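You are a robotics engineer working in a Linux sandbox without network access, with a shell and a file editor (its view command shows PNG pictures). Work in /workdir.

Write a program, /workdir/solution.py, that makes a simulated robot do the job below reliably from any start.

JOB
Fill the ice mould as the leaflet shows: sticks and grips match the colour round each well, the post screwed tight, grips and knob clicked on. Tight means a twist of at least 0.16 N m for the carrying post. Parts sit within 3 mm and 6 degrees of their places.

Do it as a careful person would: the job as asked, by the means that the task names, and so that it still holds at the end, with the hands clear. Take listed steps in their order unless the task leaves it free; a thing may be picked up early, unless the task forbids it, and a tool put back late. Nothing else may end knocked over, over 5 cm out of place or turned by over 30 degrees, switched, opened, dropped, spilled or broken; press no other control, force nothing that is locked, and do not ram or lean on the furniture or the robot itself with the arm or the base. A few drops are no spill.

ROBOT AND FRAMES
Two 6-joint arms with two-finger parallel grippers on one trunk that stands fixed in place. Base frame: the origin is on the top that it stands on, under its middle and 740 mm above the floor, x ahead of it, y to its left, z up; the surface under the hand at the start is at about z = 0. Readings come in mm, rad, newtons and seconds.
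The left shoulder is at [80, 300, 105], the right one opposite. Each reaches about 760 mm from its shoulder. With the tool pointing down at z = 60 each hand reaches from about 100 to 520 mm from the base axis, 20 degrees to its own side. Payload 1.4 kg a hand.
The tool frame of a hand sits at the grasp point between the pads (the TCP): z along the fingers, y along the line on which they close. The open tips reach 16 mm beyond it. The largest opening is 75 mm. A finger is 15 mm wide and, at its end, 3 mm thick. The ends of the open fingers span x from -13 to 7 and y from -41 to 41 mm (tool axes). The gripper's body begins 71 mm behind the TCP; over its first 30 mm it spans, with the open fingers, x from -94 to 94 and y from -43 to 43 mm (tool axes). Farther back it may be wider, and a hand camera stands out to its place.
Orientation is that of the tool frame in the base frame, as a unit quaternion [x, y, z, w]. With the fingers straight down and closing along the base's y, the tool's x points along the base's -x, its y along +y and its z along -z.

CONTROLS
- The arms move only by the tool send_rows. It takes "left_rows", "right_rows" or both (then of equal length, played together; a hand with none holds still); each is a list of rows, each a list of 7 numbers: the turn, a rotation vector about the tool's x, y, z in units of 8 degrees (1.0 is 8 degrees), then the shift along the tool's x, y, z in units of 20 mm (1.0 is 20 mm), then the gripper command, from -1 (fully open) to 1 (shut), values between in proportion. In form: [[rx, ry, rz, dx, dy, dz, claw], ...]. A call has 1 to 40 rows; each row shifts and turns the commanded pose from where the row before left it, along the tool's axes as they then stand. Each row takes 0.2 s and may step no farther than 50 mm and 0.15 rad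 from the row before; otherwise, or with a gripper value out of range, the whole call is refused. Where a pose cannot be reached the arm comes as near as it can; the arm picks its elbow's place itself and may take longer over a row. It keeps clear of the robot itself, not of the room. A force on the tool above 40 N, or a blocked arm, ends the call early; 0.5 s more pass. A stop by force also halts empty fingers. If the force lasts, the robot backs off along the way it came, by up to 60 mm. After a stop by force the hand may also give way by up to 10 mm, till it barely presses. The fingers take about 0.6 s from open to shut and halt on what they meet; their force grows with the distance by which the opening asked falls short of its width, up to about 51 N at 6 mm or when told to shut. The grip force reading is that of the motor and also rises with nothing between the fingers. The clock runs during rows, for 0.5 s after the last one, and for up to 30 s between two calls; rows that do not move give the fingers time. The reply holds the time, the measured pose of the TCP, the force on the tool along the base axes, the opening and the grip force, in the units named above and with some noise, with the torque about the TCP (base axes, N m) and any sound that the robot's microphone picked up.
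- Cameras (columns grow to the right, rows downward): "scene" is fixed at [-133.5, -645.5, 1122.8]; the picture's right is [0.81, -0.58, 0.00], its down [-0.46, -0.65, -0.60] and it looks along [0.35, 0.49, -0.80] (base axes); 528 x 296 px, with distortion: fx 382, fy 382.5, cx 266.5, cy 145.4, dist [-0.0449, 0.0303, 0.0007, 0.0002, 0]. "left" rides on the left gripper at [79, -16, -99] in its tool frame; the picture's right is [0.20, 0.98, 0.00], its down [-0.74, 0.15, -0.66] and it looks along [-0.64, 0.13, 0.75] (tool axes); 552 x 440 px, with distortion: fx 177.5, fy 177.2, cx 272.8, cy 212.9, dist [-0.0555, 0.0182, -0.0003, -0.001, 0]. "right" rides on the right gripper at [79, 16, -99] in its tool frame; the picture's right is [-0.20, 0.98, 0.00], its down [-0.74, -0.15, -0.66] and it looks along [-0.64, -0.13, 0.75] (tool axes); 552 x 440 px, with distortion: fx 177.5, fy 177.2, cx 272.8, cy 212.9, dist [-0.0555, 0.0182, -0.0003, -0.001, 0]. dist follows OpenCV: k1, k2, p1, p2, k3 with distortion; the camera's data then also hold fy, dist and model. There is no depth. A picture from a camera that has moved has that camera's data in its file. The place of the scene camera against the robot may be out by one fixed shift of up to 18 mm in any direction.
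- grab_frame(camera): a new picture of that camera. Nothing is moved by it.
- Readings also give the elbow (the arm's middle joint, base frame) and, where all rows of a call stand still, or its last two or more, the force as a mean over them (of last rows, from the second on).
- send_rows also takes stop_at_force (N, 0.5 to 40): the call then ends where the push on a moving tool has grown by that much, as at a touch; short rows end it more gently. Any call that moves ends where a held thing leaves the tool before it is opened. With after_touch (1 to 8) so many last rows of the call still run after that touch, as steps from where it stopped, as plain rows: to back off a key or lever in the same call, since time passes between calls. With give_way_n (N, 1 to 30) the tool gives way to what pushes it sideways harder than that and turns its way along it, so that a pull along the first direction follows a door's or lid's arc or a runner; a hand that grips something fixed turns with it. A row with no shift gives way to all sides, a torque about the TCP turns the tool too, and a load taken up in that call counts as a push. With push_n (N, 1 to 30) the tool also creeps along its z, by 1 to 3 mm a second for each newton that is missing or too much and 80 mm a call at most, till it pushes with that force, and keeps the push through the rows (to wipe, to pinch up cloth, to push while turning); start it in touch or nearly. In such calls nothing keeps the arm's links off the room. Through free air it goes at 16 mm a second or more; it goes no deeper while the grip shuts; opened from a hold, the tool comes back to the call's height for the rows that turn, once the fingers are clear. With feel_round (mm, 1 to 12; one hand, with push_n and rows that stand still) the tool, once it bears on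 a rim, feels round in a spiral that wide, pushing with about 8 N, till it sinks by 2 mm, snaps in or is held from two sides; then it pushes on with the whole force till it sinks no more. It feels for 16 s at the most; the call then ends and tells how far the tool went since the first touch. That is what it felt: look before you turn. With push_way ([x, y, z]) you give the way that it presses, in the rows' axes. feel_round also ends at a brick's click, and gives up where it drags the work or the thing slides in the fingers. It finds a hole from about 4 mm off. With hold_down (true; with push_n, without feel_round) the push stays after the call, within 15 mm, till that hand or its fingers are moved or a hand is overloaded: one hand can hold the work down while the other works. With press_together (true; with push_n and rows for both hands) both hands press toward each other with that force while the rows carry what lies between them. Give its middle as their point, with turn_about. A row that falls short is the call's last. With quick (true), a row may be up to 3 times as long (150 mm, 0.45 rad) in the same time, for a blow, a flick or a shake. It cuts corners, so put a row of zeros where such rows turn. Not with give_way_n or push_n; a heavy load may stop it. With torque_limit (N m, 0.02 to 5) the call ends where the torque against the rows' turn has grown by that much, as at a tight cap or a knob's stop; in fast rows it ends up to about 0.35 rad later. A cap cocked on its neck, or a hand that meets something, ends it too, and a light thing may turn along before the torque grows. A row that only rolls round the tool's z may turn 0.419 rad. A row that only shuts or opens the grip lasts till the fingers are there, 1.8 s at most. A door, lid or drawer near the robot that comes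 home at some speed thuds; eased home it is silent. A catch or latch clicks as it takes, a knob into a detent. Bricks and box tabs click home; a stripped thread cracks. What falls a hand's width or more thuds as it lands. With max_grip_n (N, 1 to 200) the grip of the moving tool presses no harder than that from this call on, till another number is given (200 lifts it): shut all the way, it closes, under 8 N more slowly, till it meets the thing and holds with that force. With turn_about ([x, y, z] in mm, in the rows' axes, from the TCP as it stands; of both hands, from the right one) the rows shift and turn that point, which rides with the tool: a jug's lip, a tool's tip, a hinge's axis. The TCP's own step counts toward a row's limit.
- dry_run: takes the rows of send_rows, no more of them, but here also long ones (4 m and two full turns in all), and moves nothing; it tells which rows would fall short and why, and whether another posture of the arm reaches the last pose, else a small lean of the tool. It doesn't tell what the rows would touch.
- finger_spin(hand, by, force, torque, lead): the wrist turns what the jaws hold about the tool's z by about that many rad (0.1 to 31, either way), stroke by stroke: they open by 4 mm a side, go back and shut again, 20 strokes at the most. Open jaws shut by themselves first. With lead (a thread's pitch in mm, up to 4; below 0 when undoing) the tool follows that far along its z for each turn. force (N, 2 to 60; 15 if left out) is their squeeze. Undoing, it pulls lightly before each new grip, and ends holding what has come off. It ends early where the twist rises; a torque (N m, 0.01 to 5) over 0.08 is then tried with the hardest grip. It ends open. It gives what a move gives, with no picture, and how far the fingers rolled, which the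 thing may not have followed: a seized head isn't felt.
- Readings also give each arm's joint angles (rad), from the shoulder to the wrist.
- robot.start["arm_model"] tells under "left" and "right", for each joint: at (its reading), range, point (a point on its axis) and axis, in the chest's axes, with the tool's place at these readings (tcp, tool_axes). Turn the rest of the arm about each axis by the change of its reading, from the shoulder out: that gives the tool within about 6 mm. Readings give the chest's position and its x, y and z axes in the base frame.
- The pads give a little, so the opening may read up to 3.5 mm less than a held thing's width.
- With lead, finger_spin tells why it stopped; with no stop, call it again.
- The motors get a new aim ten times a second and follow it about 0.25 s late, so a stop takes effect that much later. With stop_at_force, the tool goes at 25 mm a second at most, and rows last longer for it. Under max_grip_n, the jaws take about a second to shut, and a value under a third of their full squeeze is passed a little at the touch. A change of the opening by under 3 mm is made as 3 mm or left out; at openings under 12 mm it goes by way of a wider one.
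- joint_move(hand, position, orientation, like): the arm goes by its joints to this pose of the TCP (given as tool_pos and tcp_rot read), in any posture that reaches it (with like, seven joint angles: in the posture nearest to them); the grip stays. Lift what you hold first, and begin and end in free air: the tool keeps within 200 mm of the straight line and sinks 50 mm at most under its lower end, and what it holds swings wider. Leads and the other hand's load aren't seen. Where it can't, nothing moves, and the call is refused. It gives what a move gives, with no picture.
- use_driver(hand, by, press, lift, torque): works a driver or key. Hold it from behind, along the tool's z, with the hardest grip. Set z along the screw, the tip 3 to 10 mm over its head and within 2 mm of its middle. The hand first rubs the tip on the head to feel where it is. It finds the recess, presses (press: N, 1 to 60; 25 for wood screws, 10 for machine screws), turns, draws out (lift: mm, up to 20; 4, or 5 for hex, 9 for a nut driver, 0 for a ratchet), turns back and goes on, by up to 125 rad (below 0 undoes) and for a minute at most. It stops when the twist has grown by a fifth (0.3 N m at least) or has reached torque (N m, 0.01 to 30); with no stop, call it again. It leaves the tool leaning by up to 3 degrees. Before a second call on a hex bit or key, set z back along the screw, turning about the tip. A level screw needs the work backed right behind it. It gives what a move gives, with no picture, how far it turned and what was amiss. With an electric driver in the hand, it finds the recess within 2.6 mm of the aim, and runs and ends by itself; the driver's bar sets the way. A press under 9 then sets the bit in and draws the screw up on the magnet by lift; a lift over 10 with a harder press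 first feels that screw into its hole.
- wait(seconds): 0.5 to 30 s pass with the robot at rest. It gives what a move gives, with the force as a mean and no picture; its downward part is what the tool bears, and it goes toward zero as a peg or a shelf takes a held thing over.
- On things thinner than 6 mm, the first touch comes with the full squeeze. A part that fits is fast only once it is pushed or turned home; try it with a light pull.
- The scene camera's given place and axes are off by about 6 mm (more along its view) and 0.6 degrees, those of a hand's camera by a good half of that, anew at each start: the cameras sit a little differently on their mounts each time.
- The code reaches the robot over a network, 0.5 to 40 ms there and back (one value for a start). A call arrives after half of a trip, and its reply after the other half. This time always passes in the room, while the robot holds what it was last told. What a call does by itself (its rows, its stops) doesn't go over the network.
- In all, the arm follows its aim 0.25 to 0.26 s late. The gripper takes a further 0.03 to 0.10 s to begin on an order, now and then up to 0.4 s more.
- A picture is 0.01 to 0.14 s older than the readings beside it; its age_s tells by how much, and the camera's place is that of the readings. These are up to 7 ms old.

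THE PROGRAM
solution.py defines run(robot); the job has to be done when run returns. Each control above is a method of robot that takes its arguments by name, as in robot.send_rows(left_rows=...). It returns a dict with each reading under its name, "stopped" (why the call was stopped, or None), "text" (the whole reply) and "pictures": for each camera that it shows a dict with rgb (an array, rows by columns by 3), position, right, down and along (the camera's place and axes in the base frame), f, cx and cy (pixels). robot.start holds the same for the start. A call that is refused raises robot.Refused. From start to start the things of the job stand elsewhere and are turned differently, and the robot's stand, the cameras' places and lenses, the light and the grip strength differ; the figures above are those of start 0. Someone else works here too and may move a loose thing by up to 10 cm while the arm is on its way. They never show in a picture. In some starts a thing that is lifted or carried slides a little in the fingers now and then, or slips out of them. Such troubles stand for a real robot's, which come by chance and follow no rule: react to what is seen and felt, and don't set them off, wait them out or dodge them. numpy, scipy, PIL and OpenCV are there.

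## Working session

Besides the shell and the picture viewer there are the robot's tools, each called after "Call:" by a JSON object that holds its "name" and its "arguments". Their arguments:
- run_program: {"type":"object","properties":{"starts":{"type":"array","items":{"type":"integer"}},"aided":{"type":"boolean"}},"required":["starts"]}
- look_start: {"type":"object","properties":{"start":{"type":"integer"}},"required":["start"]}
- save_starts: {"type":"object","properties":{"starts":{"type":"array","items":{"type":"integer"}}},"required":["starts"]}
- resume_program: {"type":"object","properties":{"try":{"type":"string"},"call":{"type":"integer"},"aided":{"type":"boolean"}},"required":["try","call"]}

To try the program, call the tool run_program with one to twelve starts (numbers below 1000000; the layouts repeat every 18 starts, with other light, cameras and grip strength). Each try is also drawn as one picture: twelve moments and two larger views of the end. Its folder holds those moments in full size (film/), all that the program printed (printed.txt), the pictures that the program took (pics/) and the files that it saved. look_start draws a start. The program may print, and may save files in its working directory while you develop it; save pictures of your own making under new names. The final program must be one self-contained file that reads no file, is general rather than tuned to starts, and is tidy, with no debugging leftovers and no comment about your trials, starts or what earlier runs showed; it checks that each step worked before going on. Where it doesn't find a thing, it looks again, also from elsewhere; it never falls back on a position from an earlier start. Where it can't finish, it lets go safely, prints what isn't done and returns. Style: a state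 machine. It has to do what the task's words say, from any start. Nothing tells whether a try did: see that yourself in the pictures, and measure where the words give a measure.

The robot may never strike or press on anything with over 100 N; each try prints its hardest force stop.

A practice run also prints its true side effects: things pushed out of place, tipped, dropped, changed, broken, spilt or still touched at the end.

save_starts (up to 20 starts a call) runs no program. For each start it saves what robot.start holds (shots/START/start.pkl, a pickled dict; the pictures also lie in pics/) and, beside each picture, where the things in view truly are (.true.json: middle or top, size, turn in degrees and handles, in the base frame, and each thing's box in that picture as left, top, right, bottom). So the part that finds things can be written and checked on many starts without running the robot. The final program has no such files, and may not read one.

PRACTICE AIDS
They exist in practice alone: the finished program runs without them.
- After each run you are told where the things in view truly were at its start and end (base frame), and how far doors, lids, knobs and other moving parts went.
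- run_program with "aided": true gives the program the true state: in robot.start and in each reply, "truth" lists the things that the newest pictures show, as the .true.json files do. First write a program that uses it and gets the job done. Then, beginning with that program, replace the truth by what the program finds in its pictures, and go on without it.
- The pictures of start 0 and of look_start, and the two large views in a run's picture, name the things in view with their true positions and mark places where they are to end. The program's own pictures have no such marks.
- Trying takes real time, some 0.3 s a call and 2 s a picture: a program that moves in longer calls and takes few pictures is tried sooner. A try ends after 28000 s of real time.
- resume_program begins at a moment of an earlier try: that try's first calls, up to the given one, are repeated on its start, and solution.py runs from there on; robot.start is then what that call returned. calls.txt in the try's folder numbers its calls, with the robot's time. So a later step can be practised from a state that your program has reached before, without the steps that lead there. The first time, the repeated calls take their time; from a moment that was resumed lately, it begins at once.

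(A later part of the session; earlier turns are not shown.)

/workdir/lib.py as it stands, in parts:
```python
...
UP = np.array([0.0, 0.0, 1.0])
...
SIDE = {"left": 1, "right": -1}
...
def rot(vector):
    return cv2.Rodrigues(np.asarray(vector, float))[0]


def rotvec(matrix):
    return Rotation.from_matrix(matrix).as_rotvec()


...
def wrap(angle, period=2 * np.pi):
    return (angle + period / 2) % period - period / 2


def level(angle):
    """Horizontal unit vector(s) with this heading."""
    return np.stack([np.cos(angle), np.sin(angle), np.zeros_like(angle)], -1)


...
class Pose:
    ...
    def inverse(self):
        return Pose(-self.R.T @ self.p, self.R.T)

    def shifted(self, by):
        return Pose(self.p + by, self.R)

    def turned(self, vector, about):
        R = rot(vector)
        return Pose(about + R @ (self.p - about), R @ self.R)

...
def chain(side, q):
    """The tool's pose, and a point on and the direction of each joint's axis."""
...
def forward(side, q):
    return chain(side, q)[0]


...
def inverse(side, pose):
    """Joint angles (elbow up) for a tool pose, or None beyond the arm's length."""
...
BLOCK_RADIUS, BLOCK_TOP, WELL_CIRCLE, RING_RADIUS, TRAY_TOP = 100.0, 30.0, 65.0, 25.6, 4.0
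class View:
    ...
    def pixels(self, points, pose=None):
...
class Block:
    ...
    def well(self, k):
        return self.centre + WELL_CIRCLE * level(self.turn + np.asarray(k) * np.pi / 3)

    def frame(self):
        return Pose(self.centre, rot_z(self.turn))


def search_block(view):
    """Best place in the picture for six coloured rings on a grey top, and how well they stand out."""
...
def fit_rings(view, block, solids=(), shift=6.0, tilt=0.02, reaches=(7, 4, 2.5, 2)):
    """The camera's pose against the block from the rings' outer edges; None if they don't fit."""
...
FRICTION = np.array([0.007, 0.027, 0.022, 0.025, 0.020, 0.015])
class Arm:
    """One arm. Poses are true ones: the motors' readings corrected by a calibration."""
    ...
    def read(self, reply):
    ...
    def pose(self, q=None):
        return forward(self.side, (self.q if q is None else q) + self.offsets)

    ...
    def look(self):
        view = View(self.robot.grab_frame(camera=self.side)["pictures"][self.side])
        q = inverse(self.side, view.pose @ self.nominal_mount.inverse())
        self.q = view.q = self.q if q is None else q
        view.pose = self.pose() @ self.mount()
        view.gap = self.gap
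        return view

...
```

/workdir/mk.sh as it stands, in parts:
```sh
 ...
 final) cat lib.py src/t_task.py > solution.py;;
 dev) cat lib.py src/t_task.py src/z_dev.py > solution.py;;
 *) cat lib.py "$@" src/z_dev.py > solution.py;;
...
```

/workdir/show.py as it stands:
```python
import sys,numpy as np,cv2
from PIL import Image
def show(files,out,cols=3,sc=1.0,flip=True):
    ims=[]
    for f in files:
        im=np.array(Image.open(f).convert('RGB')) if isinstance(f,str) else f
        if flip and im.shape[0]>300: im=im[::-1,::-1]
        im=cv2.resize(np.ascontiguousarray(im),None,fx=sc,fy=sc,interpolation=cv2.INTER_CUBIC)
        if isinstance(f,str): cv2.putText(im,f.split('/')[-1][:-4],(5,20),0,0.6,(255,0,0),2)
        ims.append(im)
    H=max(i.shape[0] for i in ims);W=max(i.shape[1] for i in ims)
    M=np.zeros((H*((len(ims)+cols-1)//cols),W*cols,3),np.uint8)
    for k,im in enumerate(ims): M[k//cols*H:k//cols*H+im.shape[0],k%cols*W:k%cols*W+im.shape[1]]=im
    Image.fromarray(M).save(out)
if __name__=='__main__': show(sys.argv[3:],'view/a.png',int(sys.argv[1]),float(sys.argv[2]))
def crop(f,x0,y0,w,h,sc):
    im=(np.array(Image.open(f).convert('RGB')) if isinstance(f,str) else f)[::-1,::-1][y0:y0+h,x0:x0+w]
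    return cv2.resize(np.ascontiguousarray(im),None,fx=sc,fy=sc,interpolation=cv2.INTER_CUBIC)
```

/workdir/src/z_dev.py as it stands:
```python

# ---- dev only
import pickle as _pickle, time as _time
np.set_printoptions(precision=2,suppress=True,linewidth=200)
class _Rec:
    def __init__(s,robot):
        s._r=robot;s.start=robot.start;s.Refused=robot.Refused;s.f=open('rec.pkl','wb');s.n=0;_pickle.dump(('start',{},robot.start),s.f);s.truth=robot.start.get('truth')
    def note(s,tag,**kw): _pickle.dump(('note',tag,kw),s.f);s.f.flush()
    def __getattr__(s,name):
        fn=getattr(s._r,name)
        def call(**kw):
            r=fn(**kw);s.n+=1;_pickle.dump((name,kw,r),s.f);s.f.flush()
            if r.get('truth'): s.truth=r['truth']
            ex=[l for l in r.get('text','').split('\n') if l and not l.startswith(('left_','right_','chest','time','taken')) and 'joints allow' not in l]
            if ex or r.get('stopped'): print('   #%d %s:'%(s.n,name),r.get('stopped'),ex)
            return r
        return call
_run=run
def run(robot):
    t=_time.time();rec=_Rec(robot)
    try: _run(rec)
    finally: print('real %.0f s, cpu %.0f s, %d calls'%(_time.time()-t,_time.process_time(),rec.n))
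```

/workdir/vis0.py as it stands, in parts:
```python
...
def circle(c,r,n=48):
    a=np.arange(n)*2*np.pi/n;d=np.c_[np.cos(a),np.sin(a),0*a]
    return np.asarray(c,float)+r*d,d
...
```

Call:
{"name": "run_program", "arguments": {"starts": [4,9], "aided": true}}

```text
start 4: the program ran to its end; ended at 139 s after 92 calls; force stops 0; side effects: none; picture: runs/007_start4/film.png
truly, at the start (base frame, mm): freezer block middle [371.0, -97.0, 22.0], turned -92.0 degrees; mould tube middle [266.0, 254.0, 29.0], turned -95.0 degrees; cucumber stick middle [389.0, 94.0, 34.0], turned -95.0 degrees; mould tube middle [261.0, 179.0, 29.0], turned -95.0 degrees; carrot stick middle [401.0, 243.0, 34.0], turned -95.0 degrees; mould tube middle [255.0, 104.0, 29.0], turned -95.0 degrees; beetroot stick middle [455.0, 164.0, 34.0], turned -95.0 degrees; mould tube middle [326.0, 249.0, 29.0], turned -95.0 degrees; cucumber stick middle [461.0, 239.0, 34.0], turned -95.0 degrees; mould tube middle [320.0, 174.0, 29.0], turned -95.0 degrees; carrot stick middle [449.0, 89.0, 34.0], turned -95.0 degrees; mould tube middle [314.0, 100.0, 29.0], turned -95.0 degrees; beetroot stick middle [395.0, 169.0, 34.0], turned -95.0 degrees; carrying post middle [439.0, -337.0, 61.0], turned -92.0 degrees; carrying knob middle [435.0, -432.0, 20.0], turned -92.0 degrees; green grip middle [317.0, -382.0, 29.0], turned -92.0 degrees
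truly, at the end (base frame, mm): freezer block middle [371.0, -97.0, 22.0], turned -92.0 degrees; mould tube middle [266.0, 254.0, 29.0], turned -95.0 degrees; cucumber stick middle [389.0, 94.0, 34.0], turned -95.0 degrees; mould tube middle [261.0, 179.0, 29.0], turned -95.0 degrees; carrot stick middle [401.0, 243.0, 34.0], turned -95.0 degrees; mould tube middle [255.0, 104.0, 29.0], turned -95.0 degrees; beetroot stick middle [455.0, 164.0, 34.0], turned -95.0 degrees; mould tube middle [326.0, 249.0, 29.0], turned -95.0 degrees; cucumber stick middle [461.0, 239.0, 34.0], turned -95.0 degrees; mould tube middle [320.0, 174.0, 29.0], turned -95.0 degrees; carrot stick middle [449.0, 89.0, 34.0], turned -95.0 degrees; mould tube middle [314.0, 100.0, 29.0], turned -95.0 degrees; beetroot stick middle [395.0, 169.0, 34.0], turned -95.0 degrees; carrying post middle [439.0, -337.0, 61.0], turned -92.0 degrees; carrying knob middle [435.0, -432.0, 20.0], turned -92.0 degrees; green grip middle [317.0, -382.0, 29.0], turned -92.0 degrees
 1.59] [ 0.08  1.99 -9.34  7.26  1.83 -1.3 ] 8
left [ 349.78 -101.61  137.23] [ 0.86 -0.73 -0.73] [ 1.16  4.54 -4.7  -0.61  5.19  1.63] 8
left [325.79 -58.35  98.45] [1.15 0.58 1.53] [-1.64 -0.17 -5.66  4.75  2.69 -2.09] 7
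left [342.02 -66.32 119.16] [-0.64 -1.6  -1.02] [  3.27  -2.62   9.02 -10.07   0.83   3.37] 14
[ 5.05 27.99 11.69 23.42 16.17 13.82] [10.14 33.71 25.97 21.36 21.44 16.15]
right [311.97 -27.94 128.67] [-1.34 -0.86 -3.8 ] [-0.07  3.63  9.71 -2.08 -1.2   5.33] 14
right [ 297.85 -136.14  137.3 ] [-0.26 -0.96 -0.37] [-3.99 -0.54  1.78  1.28 -3.76 -2.76] 9
right [ 376.84 -110.21  122.89] [-0.72  0.01 -1.36] [ 1.99 -0.16  5.49 -3.17  3.96  7.31] 8
right [ 348.29 -149.64  120.01] [ 1.16  0.67 -0.67] [-0.07  5.26 -3.79 -1.39 -0.35  0.29] 9
right [ 307.95 -114.51  129.37] [ 0.2  -1.26 -0.52] [-3.47  0.15  1.36  1.18  0.4  -0.36] 10
right [356.62 -15.63  97.7 ] [-0.45  1.01 -0.52] [ 3.32  5.63 -6.48  4.91  2.19  1.08] 14
right [284.32 -84.68 140.97] [ 0.54  1.21 -0.41] [  1.9   -1.34   4.46 -10.06   0.28  -3.62] 8
right [ 355.61 -113.9   180.51] [ 0.57  0.55 -2.18] [-1.82  8.32 -2.39  1.28 -5.24 -2.29] 14
right [ 383.44 -120.22  108.1 ] [-1.83  1.49 -2.28] [6.   5.4  1.47 1.59 0.92 4.29] 7
right [ 314.15 -150.85  160.8 ] [-0.06 -1.13 -0.49] [-4.46 -2.17  4.56 -1.9  -3.08 -3.6 ] 14
right [ 323.98 -135.1   157.46] [ 0.09 -0.81  1.64] [-4.72 -0.86 -5.83  6.47 -4.35  0.48] 8
right [335.16 -75.43 132.37] [-0.5   1.1  -0.53] [ 2.05  3.87 -2.85  1.93 -3.01 -1.56] 8
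right [316.98 -73.48 158.78] [0.35 0.57 2.32] [ 1.34 -0.17 -8.83  4.4   0.96 -2.71] 9
right [358.73 -33.55 132.72] [ 1.41  0.02 -4.42] [-0.84 12.02 -0.88 -2.83  2.07 -5.32] 7
right [ 369.06 -128.65   99.63] [-0.25 -1.13 -1.69] [ 0.06 -1.27  8.27 -5.    6.81  5.76] 8
right [282.86 -91.5  137.4 ] [-0.13  0.48  2.39] [ 1.4  -3.42 -5.59  3.82  0.47  2.12] 12
right [ 353.2  -125.98  174.61] [-1.2  -0.64 -0.05] [-0.71  1.03 -2.02  7.43 -1.12  1.39] 9
right [318.27 -55.34 100.11] [ 0.1  -0.39  0.09] [-0.66  0.54 -1.15  2.17  1.38  2.61] 11
right [361.27 -96.49  79.33] [-0.37  0.15 -1.75] [ 0.89  0.62  6.22 -6.7  -0.53 -2.16] 10
right [ 287.93 -163.09  107.84] [-0.2  -1.07 -2.43] [-2.38  2.28  6.54 -3.82  0.54 -2.66] 12
right [298.21 -75.12 135.94] [ 0.65  0.62 -1.04] [ 0.71  1.34  3.21 -6.74  0.88 -2.09] 8
right [ 324.2  -181.26  135.32] [-0.05  0.22  3.66] [ 0.26 -8.19 -5.25  3.81 -0.92 -0.12] 9
[ 6.1  16.45 17.02 25.08 18.91 12.5 ] [ 6.69 25.22 25.78 22.38 16.56  9.76]
real 162 s, cpu 1 s, 92 calls

start 9: the program ran to its end; ended at 139 s after 92 calls; force stops 0; side effects: none; picture: runs/007_start9/film.png
truly, at the start (base frame, mm): freezer block middle [305.0, -55.0, 22.0], turned -90.0 degrees; mould tube middle [209.0, 288.0, 29.0], turned -94.0 degrees; cucumber stick middle [334.0, 130.0, 34.0], turned -94.0 degrees; carrot stick middle [344.0, 279.0, 34.0], turned -94.0 degrees; mould tube middle [200.0, 138.0, 29.0], turned -94.0 degrees; beetroot stick middle [399.0, 201.0, 34.0], turned -94.0 degrees; mould tube middle [269.0, 284.0, 29.0], turned -94.0 degrees; cucumber stick middle [404.0, 276.0, 34.0], turned -94.0 degrees; mould tube middle [264.0, 209.0, 29.0], turned -94.0 degrees; carrot stick middle [394.0, 126.0, 34.0],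 turned -94.0 degrees; beetroot stick middle [339.0, 205.0, 34.0], turned -94.0 degrees; carrying post middle [402.0, -268.0, 61.0], turned -88.0 degrees; carrying knob middle [404.0, -363.0, 20.0], turned -88.0 degrees; green grip middle [283.0, -321.0, 29.0], turned -88.0 degrees; orange grip middle [225.0, -398.0, 29.0], turned -88.0 degrees; purple grip middle [221.0, -248.0, 29.0], turned -88.0 degrees
truly, at the end (base frame, mm): freezer block middle [305.0, -55.0, 22.0], turned -90.0 degrees; mould tube middle [209.0, 288.0, 29.0], turned -94.0 degrees; cucumber stick middle [334.0, 130.0, 34.0], turned -94.0 degrees; mould tube middle [204.0, 213.0, 29.0], turned -94.0 degrees; carrot stick middle [344.0, 279.0, 34.0], turned -94.0 degrees; beetroot stick middle [399.0, 201.0, 34.0], turned -94.0 degrees; mould tube middle [269.0, 284.0, 29.0], turned -94.0 degrees; cucumber stick middle [404.0, 276.0, 34.0], turned -94.0 degrees; mould tube middle [264.0, 209.0, 29.0], turned -94.0 degrees; mould tube middle [260.0, 135.0, 29.0], turned -94.0 degrees; beetroot stick middle [339.0, 205.0, 34.0], turned -94.0 degrees; carrying post middle [402.0, -268.0, 61.0], turned -88.0 degrees; carrying knob middle [404.0, -363.0, 20.0], turned -88.0 degrees; green grip middle [283.0, -321.0, 29.0], turned -88.0 degrees; orange grip middle [225.0, -398.0, 29.0], turned -88.0 degrees; purple grip middle [221.0, -248.0, 29.0], turned -88.0 degrees
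92 114.01] [-0.16 -0.29  0.31] [ 1.34 -0.9   0.29 -1.08  1.92  0.67] 14
left [242.11 -43.93 139.1 ] [-1.75  0.01 -0.76] [ 3.24  2.24 -0.7   4.35 -1.31  1.55] 10
left [260.55 -41.69 146.34] [ 0.37  0.15 -0.58] [ 0.8  -3.06  6.87 -6.46  4.12 -0.68] 8
left [204.93 -24.2   80.35] [-1.13 -0.17 -0.32] [ 6.29  0.18  1.48 -0.55  7.18  2.53] 9
[ 4.64 25.26 12.51 25.82 12.67 15.01] [11.47 27.14 28.67 23.58 19.43 19.58]
right [241.2  -38.2  167.63] [-0.72 -1.37 -2.34] [-0.73 -1.96 11.42 -3.64 -0.49 -1.07] 14
right [225.23 -27.07  97.63] [-0.72 -1.3  -4.77] [ 0.39  8.16  8.68 -3.92  1.25  1.32] 7
right [283.78 -59.61 137.23] [1.23 0.05 2.93] [ -1.88   0.4  -10.96   6.92   1.35  -1.96] 7
right [242.23  35.79 134.24] [-1.62  0.23 -3.06] [ 3.06  6.5   2.9   0.4  -2.98 -3.34] 10
right [277.48 -82.21 146.66] [-0.9  -1.64  0.77] [-1.73 -6.52  4.9   1.89 -0.13 -0.19] 9
right [ 307.95 -129.66  125.82] [1.18 0.19 2.28] [ 0.68 -6.66 -0.36 -4.73  5.25  3.22] 9
right [259.79 -16.35  98.45] [ 0.37 -1.11 -2.57] [-4.11  8.06 -0.76  3.56 -2.4   2.14] 9
right [ 267.7  -138.04  186.07] [ 0.12 -0.14  1.56] [-1.87 -5.85  0.17 -2.1  -2.36 -2.07] 11
right [276.12 -80.11 145.6 ] [-0.09  0.34 -1.84] [ 0.24  7.85 -1.6   1.65 -2.73 -5.36] 11
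right [245.97  14.06 128.67] [-0.71 -1.29  3.68] [  1.73 -16.73   7.98  -3.11   4.18   0.29] 9
right [231.85 -94.14 137.3 ] [1.6  0.35 0.96] [-1.75  2.91 -6.2   0.91  3.03 -0.78] 8
right [310.84 -68.21 122.89] [ 0.5  -0.3   1.58] [-2.22 -0.82 -5.17  4.34 -1.15  0.22] 9
right [ 282.29 -107.64  120.01] [-1.43 -0.   -1.17] [ 1.63  1.46  3.1   1.36 -2.7   0.14] 8
right [241.95 -72.51 129.37] [0.16 0.05 1.71] [-1.49 -3.22 -3.03  2.24 -2.43 -1.38] 11
right [290.62  26.37  97.7 ] [-0.66  0.13  1.21] [ 1.09 -1.31 -2.95  4.48 -0.43  2.96] 14
right [218.32 -42.68 140.97] [-1.41  0.74  0.86] [ 8.15  2.85 -6.26  5.91  3.14 -9.68] 9
right [289.61 -71.9  180.51] [-0.85 -0.49 -0.23] [ 1.92 -0.63  1.75  1.4   4.53 10.69] 13
right [317.44 -78.22 108.1 ] [ 0.36  0.65 -0.04] [ 0.06  5.6  -6.9   4.23 -1.09  1.31] 7
right [ 331.89 -105.33  147.07] [ 0.19 -0.47 -1.13] [-1.98  0.77  3.36 -2.55 -0.97 -0.09] 9
right [ 248.15 -108.85  160.8 ] [ 0.39 -0.11  0.68] [-3.91  3.78 -6.44  5.52 -4.79 -2.27] 11
right [257.98 -93.1  157.46] [-0.57  0.3   0.09] [ 2.69 -2.81  2.54 -1.96  1.48  2.53] 8
right [269.16 -33.43 132.37] [-0.62  0.71 -2.84] [ 0.67  4.93  5.01 -5.19 -3.47  2.82] 8
[ 3.11 15.73 17.69 21.43 18.2  14.22] [ 4.54 21.1  20.45 28.73 15.29 14.96]
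real 161 s, cpu 1 s, 92 calls
```

```bash
cd /workdir; python3 - <<'E'
s=open('src/z_dev.py').read()
s=s.replace("""    t=_time.time();rec=_Rec(robot)
    try: _run(rec)
    finally: print(""","""    import sys,traceback
    t=_time.time();rec=_Rec(robot);out=sys.stdout;sys.stdout=open('log.txt','w',buffering=1)
    try: _run(rec)
    except Exception: traceback.print_exc(file=sys.stdout)
    finally:
        sys.stdout=out;print(open('log.txt').read()[-300:])
        print(""")
open('src/z_dev.py','w').write(s)
E
cat > off.py <<'E'
from lib import *
import pickle,glob,sys,time
from show import show
np.set_printoptions(precision=2,suppress=True,linewidth=200)
def load(d):
    d=sorted(glob.glob('/workdir/runs/%s*/'%d))[0]
    f=open(d+'rec.pkl','rb');o=[]
    while True:
        try: o.append(pickle.load(f))
        except Exception: return o
class Fake:
    def __init__(s,start): s.start=start
    def grab_frame(s,camera): return s.pic
def draw(v,curves,sc=2,pose=None,box=None,col=(255,0,0)):
    im=cv2.resize(v.rgb.astype(np.uint8),None,fx=sc,fy=sc,interpolation=cv2.INTER_CUBIC)
    for k,X in enumerate(curves):
        if len(X)==0: continue
        uv=v.pixels(X,pose) if X.shape[-1]==3 else X
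        for u in uv:
            if abs(u).max()<2000: cv2.circle(im,tuple(np.round(((u+.5)*sc-.5)*8).astype(int)),7,[(255,0,0),(0,255,255),(255,255,0),(0,0,255)][k%4] if col is None else col,-1,cv2.LINE_AA,3)
    if box is not None:
        x,y,w,h=[int(b*sc) for b in box];im=np.pad(im,((h,h),(w,w),(0,0)))[y+h-h//2:y+2*h-h//2,x+w-w//2:x+2*w-w//2]
    return im[::-1,::-1].copy()
def rings(b): return np.repeat(b.well(np.arange(6)),40,0)+RING_RADIUS*np.tile(level(np.arange(40)*np.pi/20),(6,1))
E
cat > c7.py <<'E'
from off import *
out={}
for run in ('007_start4','007_start9'):
    R=load(run);F=Fake(R[0][2]);A={h:Arm(F,h) for h in SIDE}
    t=[t for t in R[0][2]['truth'] if 'block' in t['name']][0];true=Block(*t['centre'][:2],np.radians(t['yaw']+120))
    for i,(name,kw,r) in enumerate(R):
        if name=='note':
            h=r['h'];a=A[h];F.pic=R[i-1][2];v=a.look();t0=time.time()
            sc,b=search_block(v);t1=time.time()
            f=fit_rings(v,b,shift=15,tilt=.06,reaches=(10,7,4,2.5,2,2));t2=time.time()
            if f is None: print(run,i,h,'fail',sc,b.centre-true.centre);continue
            b.turn=true.turn+wrap(b.turn-true.turn,np.pi/3)
            c=true.frame()@b.frame().inverse()@f[0]
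            if i%9==0: print(run,i,h,'%.2f'%sc,b.centre-true.centre,c.p-v.pose.p,np.degrees(rotvec(c.R@v.pose.R.T)),np.sqrt(np.diag(f[1]))*[1,1,1,57,57,57],'%.2f'%f[2],'%.2f %.2f'%(t1-t0,t2-t1))
            out.setdefault((run,h),[]).append(dict(q=v.q,qc=r['qc'],cam=c,mount=a.nominal_mount,b=true.centre,cov=f[1],path=np.array(r['path'])))
pickle.dump(out,open('poses7.pkl','wb'))
E
python3 c7.py
cat > c8.py <<'E'
from off import *
D=pickle.load(open('poses7.pkl','rb'))
def grav(h,q):
    T,P,ax=chain(h,q)
    ms=[(1.4,(P[1]+P[2])/2,1),(1.0,(P[2]+P[3])/2,2),(.45,P[3],3),(.4,P[4],4),(.7,T([-40,0,-95]),5)]
    return np.array([sum(np.cross(c-P[j],[0,0,-9.81*m/1000])@ax[j] for m,c,l in ms if l>=j) for j in range(6)])
for key,V in D.items():
    h=key[1]
    for v in V: v['g']=grav(h,v['q']);v['s']=np.clip((v['qc']-v['q'])/FRICTION,-1,1)
    def res(x):
        o=[]
        for v in V:
            T=forward(h,v['q']+(x[:6]+x[16:22]*v['g']+x[22:28]*v['s']+x[28:34]*np.tanh(v['g']/.05))/1000)@Pose(v['mount'].p+x[6:9],rot(x[9:12]/1000)@v['mount'].R)
            T=T.turned(UP*x[15]/1000,v['b']).shifted(x[12:15])
            E=T@v['cam'].inverse();o+=list(E(v['b'])-v['b'])+list(rotvec(E.R)*150)
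        return np.array(o)
    base=[50]*6+[4]*3+[6]*3+[.3,.3,.5,5]
    for name,sg in (('off',[1e-3]*18),('sag',[10]*6+[1e-3]*12),('dir',[10]*6+[10]*6+[1e-3]*6),('gsign',[10]*6+[10]*12)):
        r=least_squares(lambda x:np.r_[res(x)/.3,x/np.array(base+sg)],np.zeros(34));print(key,name,res(r.x).reshape(-1,6).std(0))
    x=r.x;print('  off',x[:6],'mount',x[6:12],'b',x[12:16],'\n  sag',x[16:22],'dir',x[22:28],'gs',x[28:])
E
python3 c8.py
```

```text
007_start4 5 left fail 0.57854277 [-47.  77.   0.]
007_start4 8 left fail 0.52142507 [-181. -227.    0.]
007_start4 11 left fail 0.5760065 [-115. -191.    0.]
007_start4 35 left fail 0.5500822 [-117.  -31.    0.]
007_start4 38 left fail 0.59315425 [79. 69.  0.]
007_start4 44 left fail 0.5896902 [79. 73.  0.]
007_start4 47 left fail 0.5464962 [-39.  59.   0.]
007_start4 56 left fail 0.58841735 [-125. -203.    0.]
007_start4 59 left fail 0.5576315 [71. 55.  0.]
007_start4 65 left fail 0.5671825 [75. 53.  0.]
007_start4 72 right 0.75 [-11.   1.   0.] [-3.4   4.56  2.5 ] [-1.99 -2.06  0.88] [0.07 0.04 0.09 0.05 0.05 0.03] 0.98 0.05 0.03
007_start4 81 right 0.88 [-1. -1.  0.] [-3.44  3.95  5.21] [-2.28 -1.1   1.44] [0.06 0.05 0.1  0.06 0.06 0.03] 0.95 0.06 0.03
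007_start4 90 right 0.71 [-11.   1.   0.] [-4.78  3.52  2.48] [-1.89 -1.84  0.65] [0.13 0.04 0.12 0.05 0.05 0.04] 1.00 0.05 0.03
007_start4 99 right 0.84 [-3. -1.  0.] [-4.14  3.96  4.72] [-2.1  -1.17  1.55] [0.1  0.05 0.15 0.08 0.08 0.04] 0.95 0.05 0.03
007_start4 108 right 0.82 [-9.  1.  0.] [-3.77  4.31  3.08] [-1.79 -1.63  1.01] [0.09 0.04 0.13 0.07 0.07 0.04] 1.00 0.05 0.03
007_start4 117 right 0.76 [-9. -1.  0.] [-3.98  3.33  5.2 ] [-2.26 -1.84  0.89] [0.11 0.04 0.13 0.07 0.07 0.04] 0.99 0.05 0.03
007_start4 126 right 0.74 [-5. -1.  0.] [-4.14  4.4   2.07] [-1.98 -1.55  1.2 ] [0.04 0.02 0.04 0.04 0.04 0.02] 0.96 0.05 0.03
007_start4 135 right 0.85 [1. 3. 0.] [-4.59  0.02  7.5 ] [-2.64 -1.16  0.48] [0.1  0.12 0.12 0.05 0.05 0.04] 0.99 0.05 0.03
007_start9 72 right 0.79 [ -5. -29.   0.] [-16.16  19.64  -2.27] [ 3.97 -3.87 -2.4 ] [0.09 0.03 0.13 0.07 0.07 0.04] 0.99 0.05 0.03
007_start9 81 right 0.85 [  9. -27.   0.] [-19.93  21.95  -5.85] [ 3.68 -3.72 -2.5 ] [0.05 0.04 0.07 0.04 0.04 0.02] 1.00 0.05 0.03
007_start9 90 right 0.73 [  1. -23.   0.] [-16.1   19.83  -1.96] [ 3.97 -3.4  -2.43] [0.05 0.02 0.05 0.04 0.03 0.02] 1.00 0.05 0.03
007_start9 99 right 0.85 [  7. -27.   0.] [-18.53  21.83  -3.01] [ 4.02 -3.34 -2.52] [0.06 0.03 0.08 0.04 0.04 0.03] 1.00 0.06 0.03
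007_start9 108 right 0.75 [ -5. -25.   0.] [-15.29  16.74  -4.28] [ 2.67 -4.48 -1.99] [0.06 0.05 0.09 0.06 0.06 0.03] 0.96 0.05 0.03
007_start9 117 right 0.67 [ -3. -29.   0.] [-17.9   22.54   2.6 ] [ 4.9  -2.86 -2.19] [0.14 0.04 0.11 0.05 0.05 0.04] 0.99 0.05 0.03
007_start9 126 right 0.63 [ -7. -27.   0.] [-12.77  13.47   3.67] [ 1.94 -4.08 -2.31] [0.03 0.06 0.08 0.05 0.05 0.03] 0.99 0.05 0.03
007_start9 135 right 0.68 [ -3. -27.   0.] [-15.7   19.83   0.43] [ 4.1  -3.5  -2.68] [0.06 0.02 0.07 0.04 0.04 0.03] 1.00 0.05 0.03
('007_start4', 'left') off [0.78 0.83 1.15 0.44 0.27 0.37]
('007_start4', 'left') sag [0.8  0.83 0.99 0.34 0.22 0.37]
('007_start4', 'left') dir [0.6  0.58 0.84 0.31 0.18 0.29]
('007_start4', 'left') gsign [0.59 0.57 0.83 0.32 0.19 0.29]
  off [-12.12  25.8  -43.31  57.91  29.49  55.85] mount [ 2.2   2.43 -0.03 -5.7  -5.29 -1.56] b [  0.28  -0.23  -0.08 -11.26] 
  sag [-0.    0.47  3.76 20.07  5.21 -0.  ] dir [-2.43 -0.45  2.78  2.81 -3.03 -0.02] gs [ 0.    1.03 -1.73  2.75  2.83  0.22]
('007_start4', 'right') off [0.63 0.84 0.63 0.46 0.29 0.41]
('007_start4', 'right') sag [0.66 0.76 0.5  0.37 0.35 0.41]
('007_start4', 'right') dir [0.55 0.39 0.44 0.27 0.25 0.2 ]
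('007_start4', 'right') gsign [0.54 0.39 0.44 0.27 0.25 0.2 ]
  off [ 23.8   -7.46 -34.37  -3.28  47.87 -17.4 ] mount [ 0.41  2.72 -5.21 -3.72  7.16 -0.99] b [ -0.43  -0.13  -0.   -12.56] 
  sag [-0.    1.21  5.49  2.71 -5.52  0.  ] dir [-2.27 -0.93 -0.12 -0.56 -2.64 -1.42] gs [ 0.   -0.31 -1.39  1.61 -1.18  0.2 ]
('007_start9', 'left') off [0.89 1.09 1.04 0.4  0.41 0.53]
('007_start9', 'left') sag [0.89 1.13 0.87 0.46 0.35 0.55]
('007_start9', 'left') dir [0.63 0.68 0.71 0.34 0.23 0.19]
('007_start9', 'left') gsign [0.64 0.66 0.69 0.32 0.23 0.23]
  off [ 4.19 -2.34 -2.04 35.39 22.57 57.95] mount [ 1.36 -0.38 -2.82 -3.32 -5.95 -0.77] b [-0.7   0.91 -0.13  6.14] 
  sag [-0.    1.25 -2.16  5.38 25.01  0.06] dir [-3.55 -1.25  0.17 -0.28 -2.58 -1.49] gs [  0.    -0.08  -0.05 -15.01   3.6    1.38]
('007_start9', 'right') off [0.94 0.85 1.59 0.52 0.45 0.45]
('007_start9', 'right') sag [1.07 1.05 0.79 0.6  0.57 0.42]
('007_start9', 'right') dir [1.04 0.98 0.81 0.58 0.62 0.41]
('007_start9', 'right') gsign [1.04 0.97 0.81 0.58 0.62 0.41]
  off [ 54.08 -47.7   76.64 -76.55  26.45  47.55] mount [ 2.35  1.85 -3.43  3.79 -3.26  0.26] b [ -3.11  -2.29  -0.21 -40.52] 
  sag [ -0.     3.81 -11.13  15.2   36.21   0.04] dir [-0.11 -0.17  0.37 -0.62  0.66 -2.23] gs [ 0.   -1.91  3.06 -7.97  1.44  1.31]
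```

```bash
cd /workdir; python3 - <<'E'
s=open('c8.py').read()
s=s.replace("+x[28:34]*np.tanh(v['g']/.05))/1000)","+x[28:34]*(v['q']-qm)+x[37:43]*(v['q']-qm)**2)/1000)").replace("T=T.turned(UP*x[15]/1000,v['b'])","T=T.turned(np.r_[x[34:36],0]/1000,np.array([60,300*SIDE[h],0])).turned(UP*x[15]/1000,v['b'])")
s=s.replace("    def res","    qm=np.mean([v['q'] for v in V],0)\n    def res")
s=s.replace("""(('off',[1e-3]*18),('sag',[10]*6+[1e-3]*12),('dir',[10]*6+[10]*6+[1e-3]*6),('gsign',[10]*6+[10]*12))""","""(('dir',[10]*12+[1e-3]*15),('base',[10]*12+[1e-3]*6+[20]*3+[1e-3]*6),('gain',[10]*12+[30]*6+[1e-3]*9),('gain2',[10]*12+[30]*6+[1e-3]*3+[30]*6))""").replace("np.zeros(34)","np.zeros(43)").replace("'gs',x[28:]","'gain',x[28:34],x[37:]").replace("[.3,.3,.5,5]","[3,3,.5,30]")
open('c8.py','w').write(s)
E
python3 c8.py; python3 show.py 3 .8 runs/007_start4/pics/00[5-9]_left.png runs/007_start4/pics/01[0-3]_left.png | head -3; ls runs/007_start4/pics | head -20 | tr '\n' ' '
```

```text
('007_start4', 'left') dir [0.62 0.53 0.82 0.32 0.16 0.28]
('007_start4', 'left') base [0.39 0.51 0.3  0.22 0.17 0.11]
('007_start4', 'left') gain [0.49 0.41 0.81 0.36 0.14 0.17]
('007_start4', 'left') gain2 [0.43 0.26 0.66 0.27 0.14 0.17]
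  off [-12.78 -35.6  -28.97  61.26  30.18  53.47] mount [ 2.86  1.52  1.2  -2.89 -8.87 -1.3 ] b [ 1.96 -2.1  -0.04 -9.23] 
  sag [-0.    5.76  2.39 24.68  0.75  0.03] dir [-2.59 -0.56  1.94  1.27 -3.37 -2.74] gain [  3.4  -28.51  -4.93  14.58 -19.87   9.1 ] [-19.08 -36.82  73.12 -72.73 -16.73  -0.37]
('007_start4', 'right') dir [0.52 0.39 0.42 0.28 0.24 0.2 ]
('007_start4', 'right') base [0.46 0.37 0.35 0.2  0.21 0.16]
('007_start4', 'right') gain [0.29 0.35 0.3  0.28 0.24 0.18]
('007_start4', 'right') gain2 [0.29 0.35 0.28 0.28 0.23 0.18]
  off [ 22.91  -9.13 -48.66  -1.29  48.05 -17.38] mount [ 0.14  2.5  -5.06 -3.67  7.88 -0.94] b [ -2.97  -1.24   0.35 -11.87] 
  sag [ 0.    2.86  6.05  1.5  -0.97  0.02] dir [-2.62 -1.31 -0.39 -0.41 -2.85 -0.74] gain [-2.27 -7.35 13.44 13.4   8.04 -2.61] [-8.97 -6.86  0.67 -1.74 -7.88 -1.51]
('007_start9', 'left') dir [0.57 0.69 0.7  0.24 0.2  0.19]
('007_start9', 'left') base [0.41 0.69 0.53 0.21 0.2  0.15]
('007_start9', 'left') gain [0.4  0.37 0.55 0.24 0.2  0.18]
('007_start9', 'left') gain2 [0.41 0.34 0.53 0.25 0.17 0.17]
  off [  4.08 -21.71 -25.14  21.38  23.41  56.22] mount [ 1.83 -0.34 -2.12 -2.23 -0.76 -0.78] b [-2.99  3.94  0.54  6.69] 
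  sag [ 0.    5.34 -1.54  9.08 -0.5   0.06] dir [-3.51 -1.81 -1.08 -0.83 -3.04 -2.02] gain [ -0.52 -24.94  19.68  14.29  -9.28   1.01] [-21.2    5.74 -17.3   -5.43  -7.17   2.04]
('007_start9', 'right') dir [0.52 0.48 0.51 0.25 0.23 0.16]
('007_start9', 'right') base [0.49 0.5  0.47 0.25 0.22 0.17]
('007_start9', 'right') gain [0.43 0.33 0.27 0.27 0.27 0.15]
('007_start9', 'right') gain2 [0.41 0.32 0.28 0.27 0.27 0.14]
  off [ 46.94 -16.57 -27.12 -73.85  25.16  41.44] mount [-0.21  2.23 -0.12  3.32  2.79 -0.02] b [-14.05 -10.78   0.38 -39.27] 
  sag [-0.    4.22  0.29 -5.29 -0.63  0.02] dir [-3.5  -0.73 -1.11 -1.3  -2.28 -1.54] gain [  6.27 -17.52  16.72   4.43   3.99   1.22] [  3.76  -0.11   5.99  -4.58 -11.21   2.68]
000_left.json 000_left.png 000_right.json 000_right.png 000_scene.json 000_scene.png 005_left.json 005_left.png 008_left.json 008_left.png 010_left.json 010_left.png 013_left.json 013_left.png 015_left.json 015_left.png 018_left.json 018_left.png 020_left.json 020_left.png 
```

View /workdir/view/a.png

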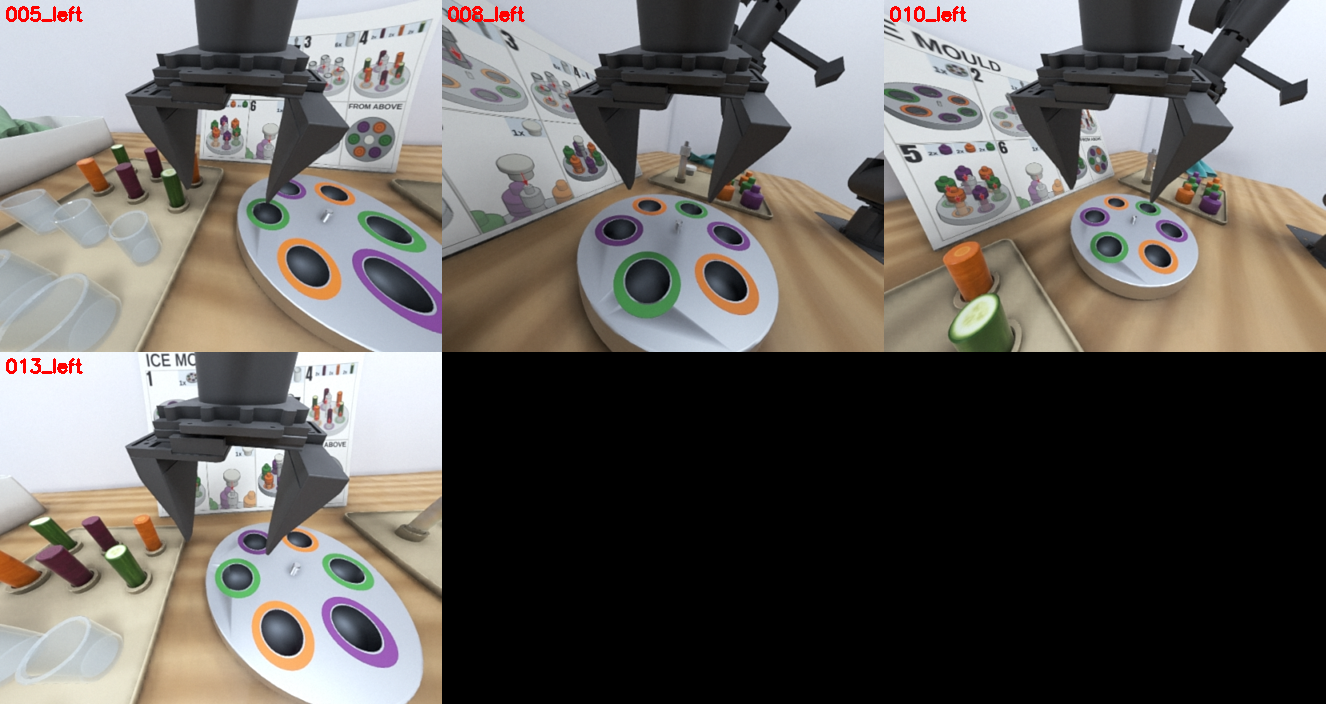

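```bash
cd /workdir && ls && cat mk.sh && wc -l src/*
```

```text
__pycache__
c1.py
c2.py
c3.py
c4.py
c5.py
c6.py
c7.py
c8.py
devlib.py
e1.py
e2.py
e3.py
e4.py
kin.py
kin0.py
lib.py
mk.sh
mont.py
off.py
pics
poses5.pkl
poses7.pkl
runs
shots
show.py
solution.py
src
start0
view
vis0.py
#!/bin/bash
# mk.sh eN.py : library + experiment + dev recorder ; mk.sh dev : whole program + recorder ; mk.sh final
cd /workdir
cat src/[a-s]_*.py > lib.py
case "$1" in
 final) cat lib.py src/t_task.py > solution.py;;
 dev) cat lib.py src/t_task.py src/z_dev.py > solution.py;;
 *) cat lib.py "$@" src/z_dev.py > solution.py;;
esac
python3 -m py_compile solution.py
  140 src/a_geom.py
  155 src/b_vision.py
  123 src/c_arm.py
   26 src/z_dev.py
  444 total
```

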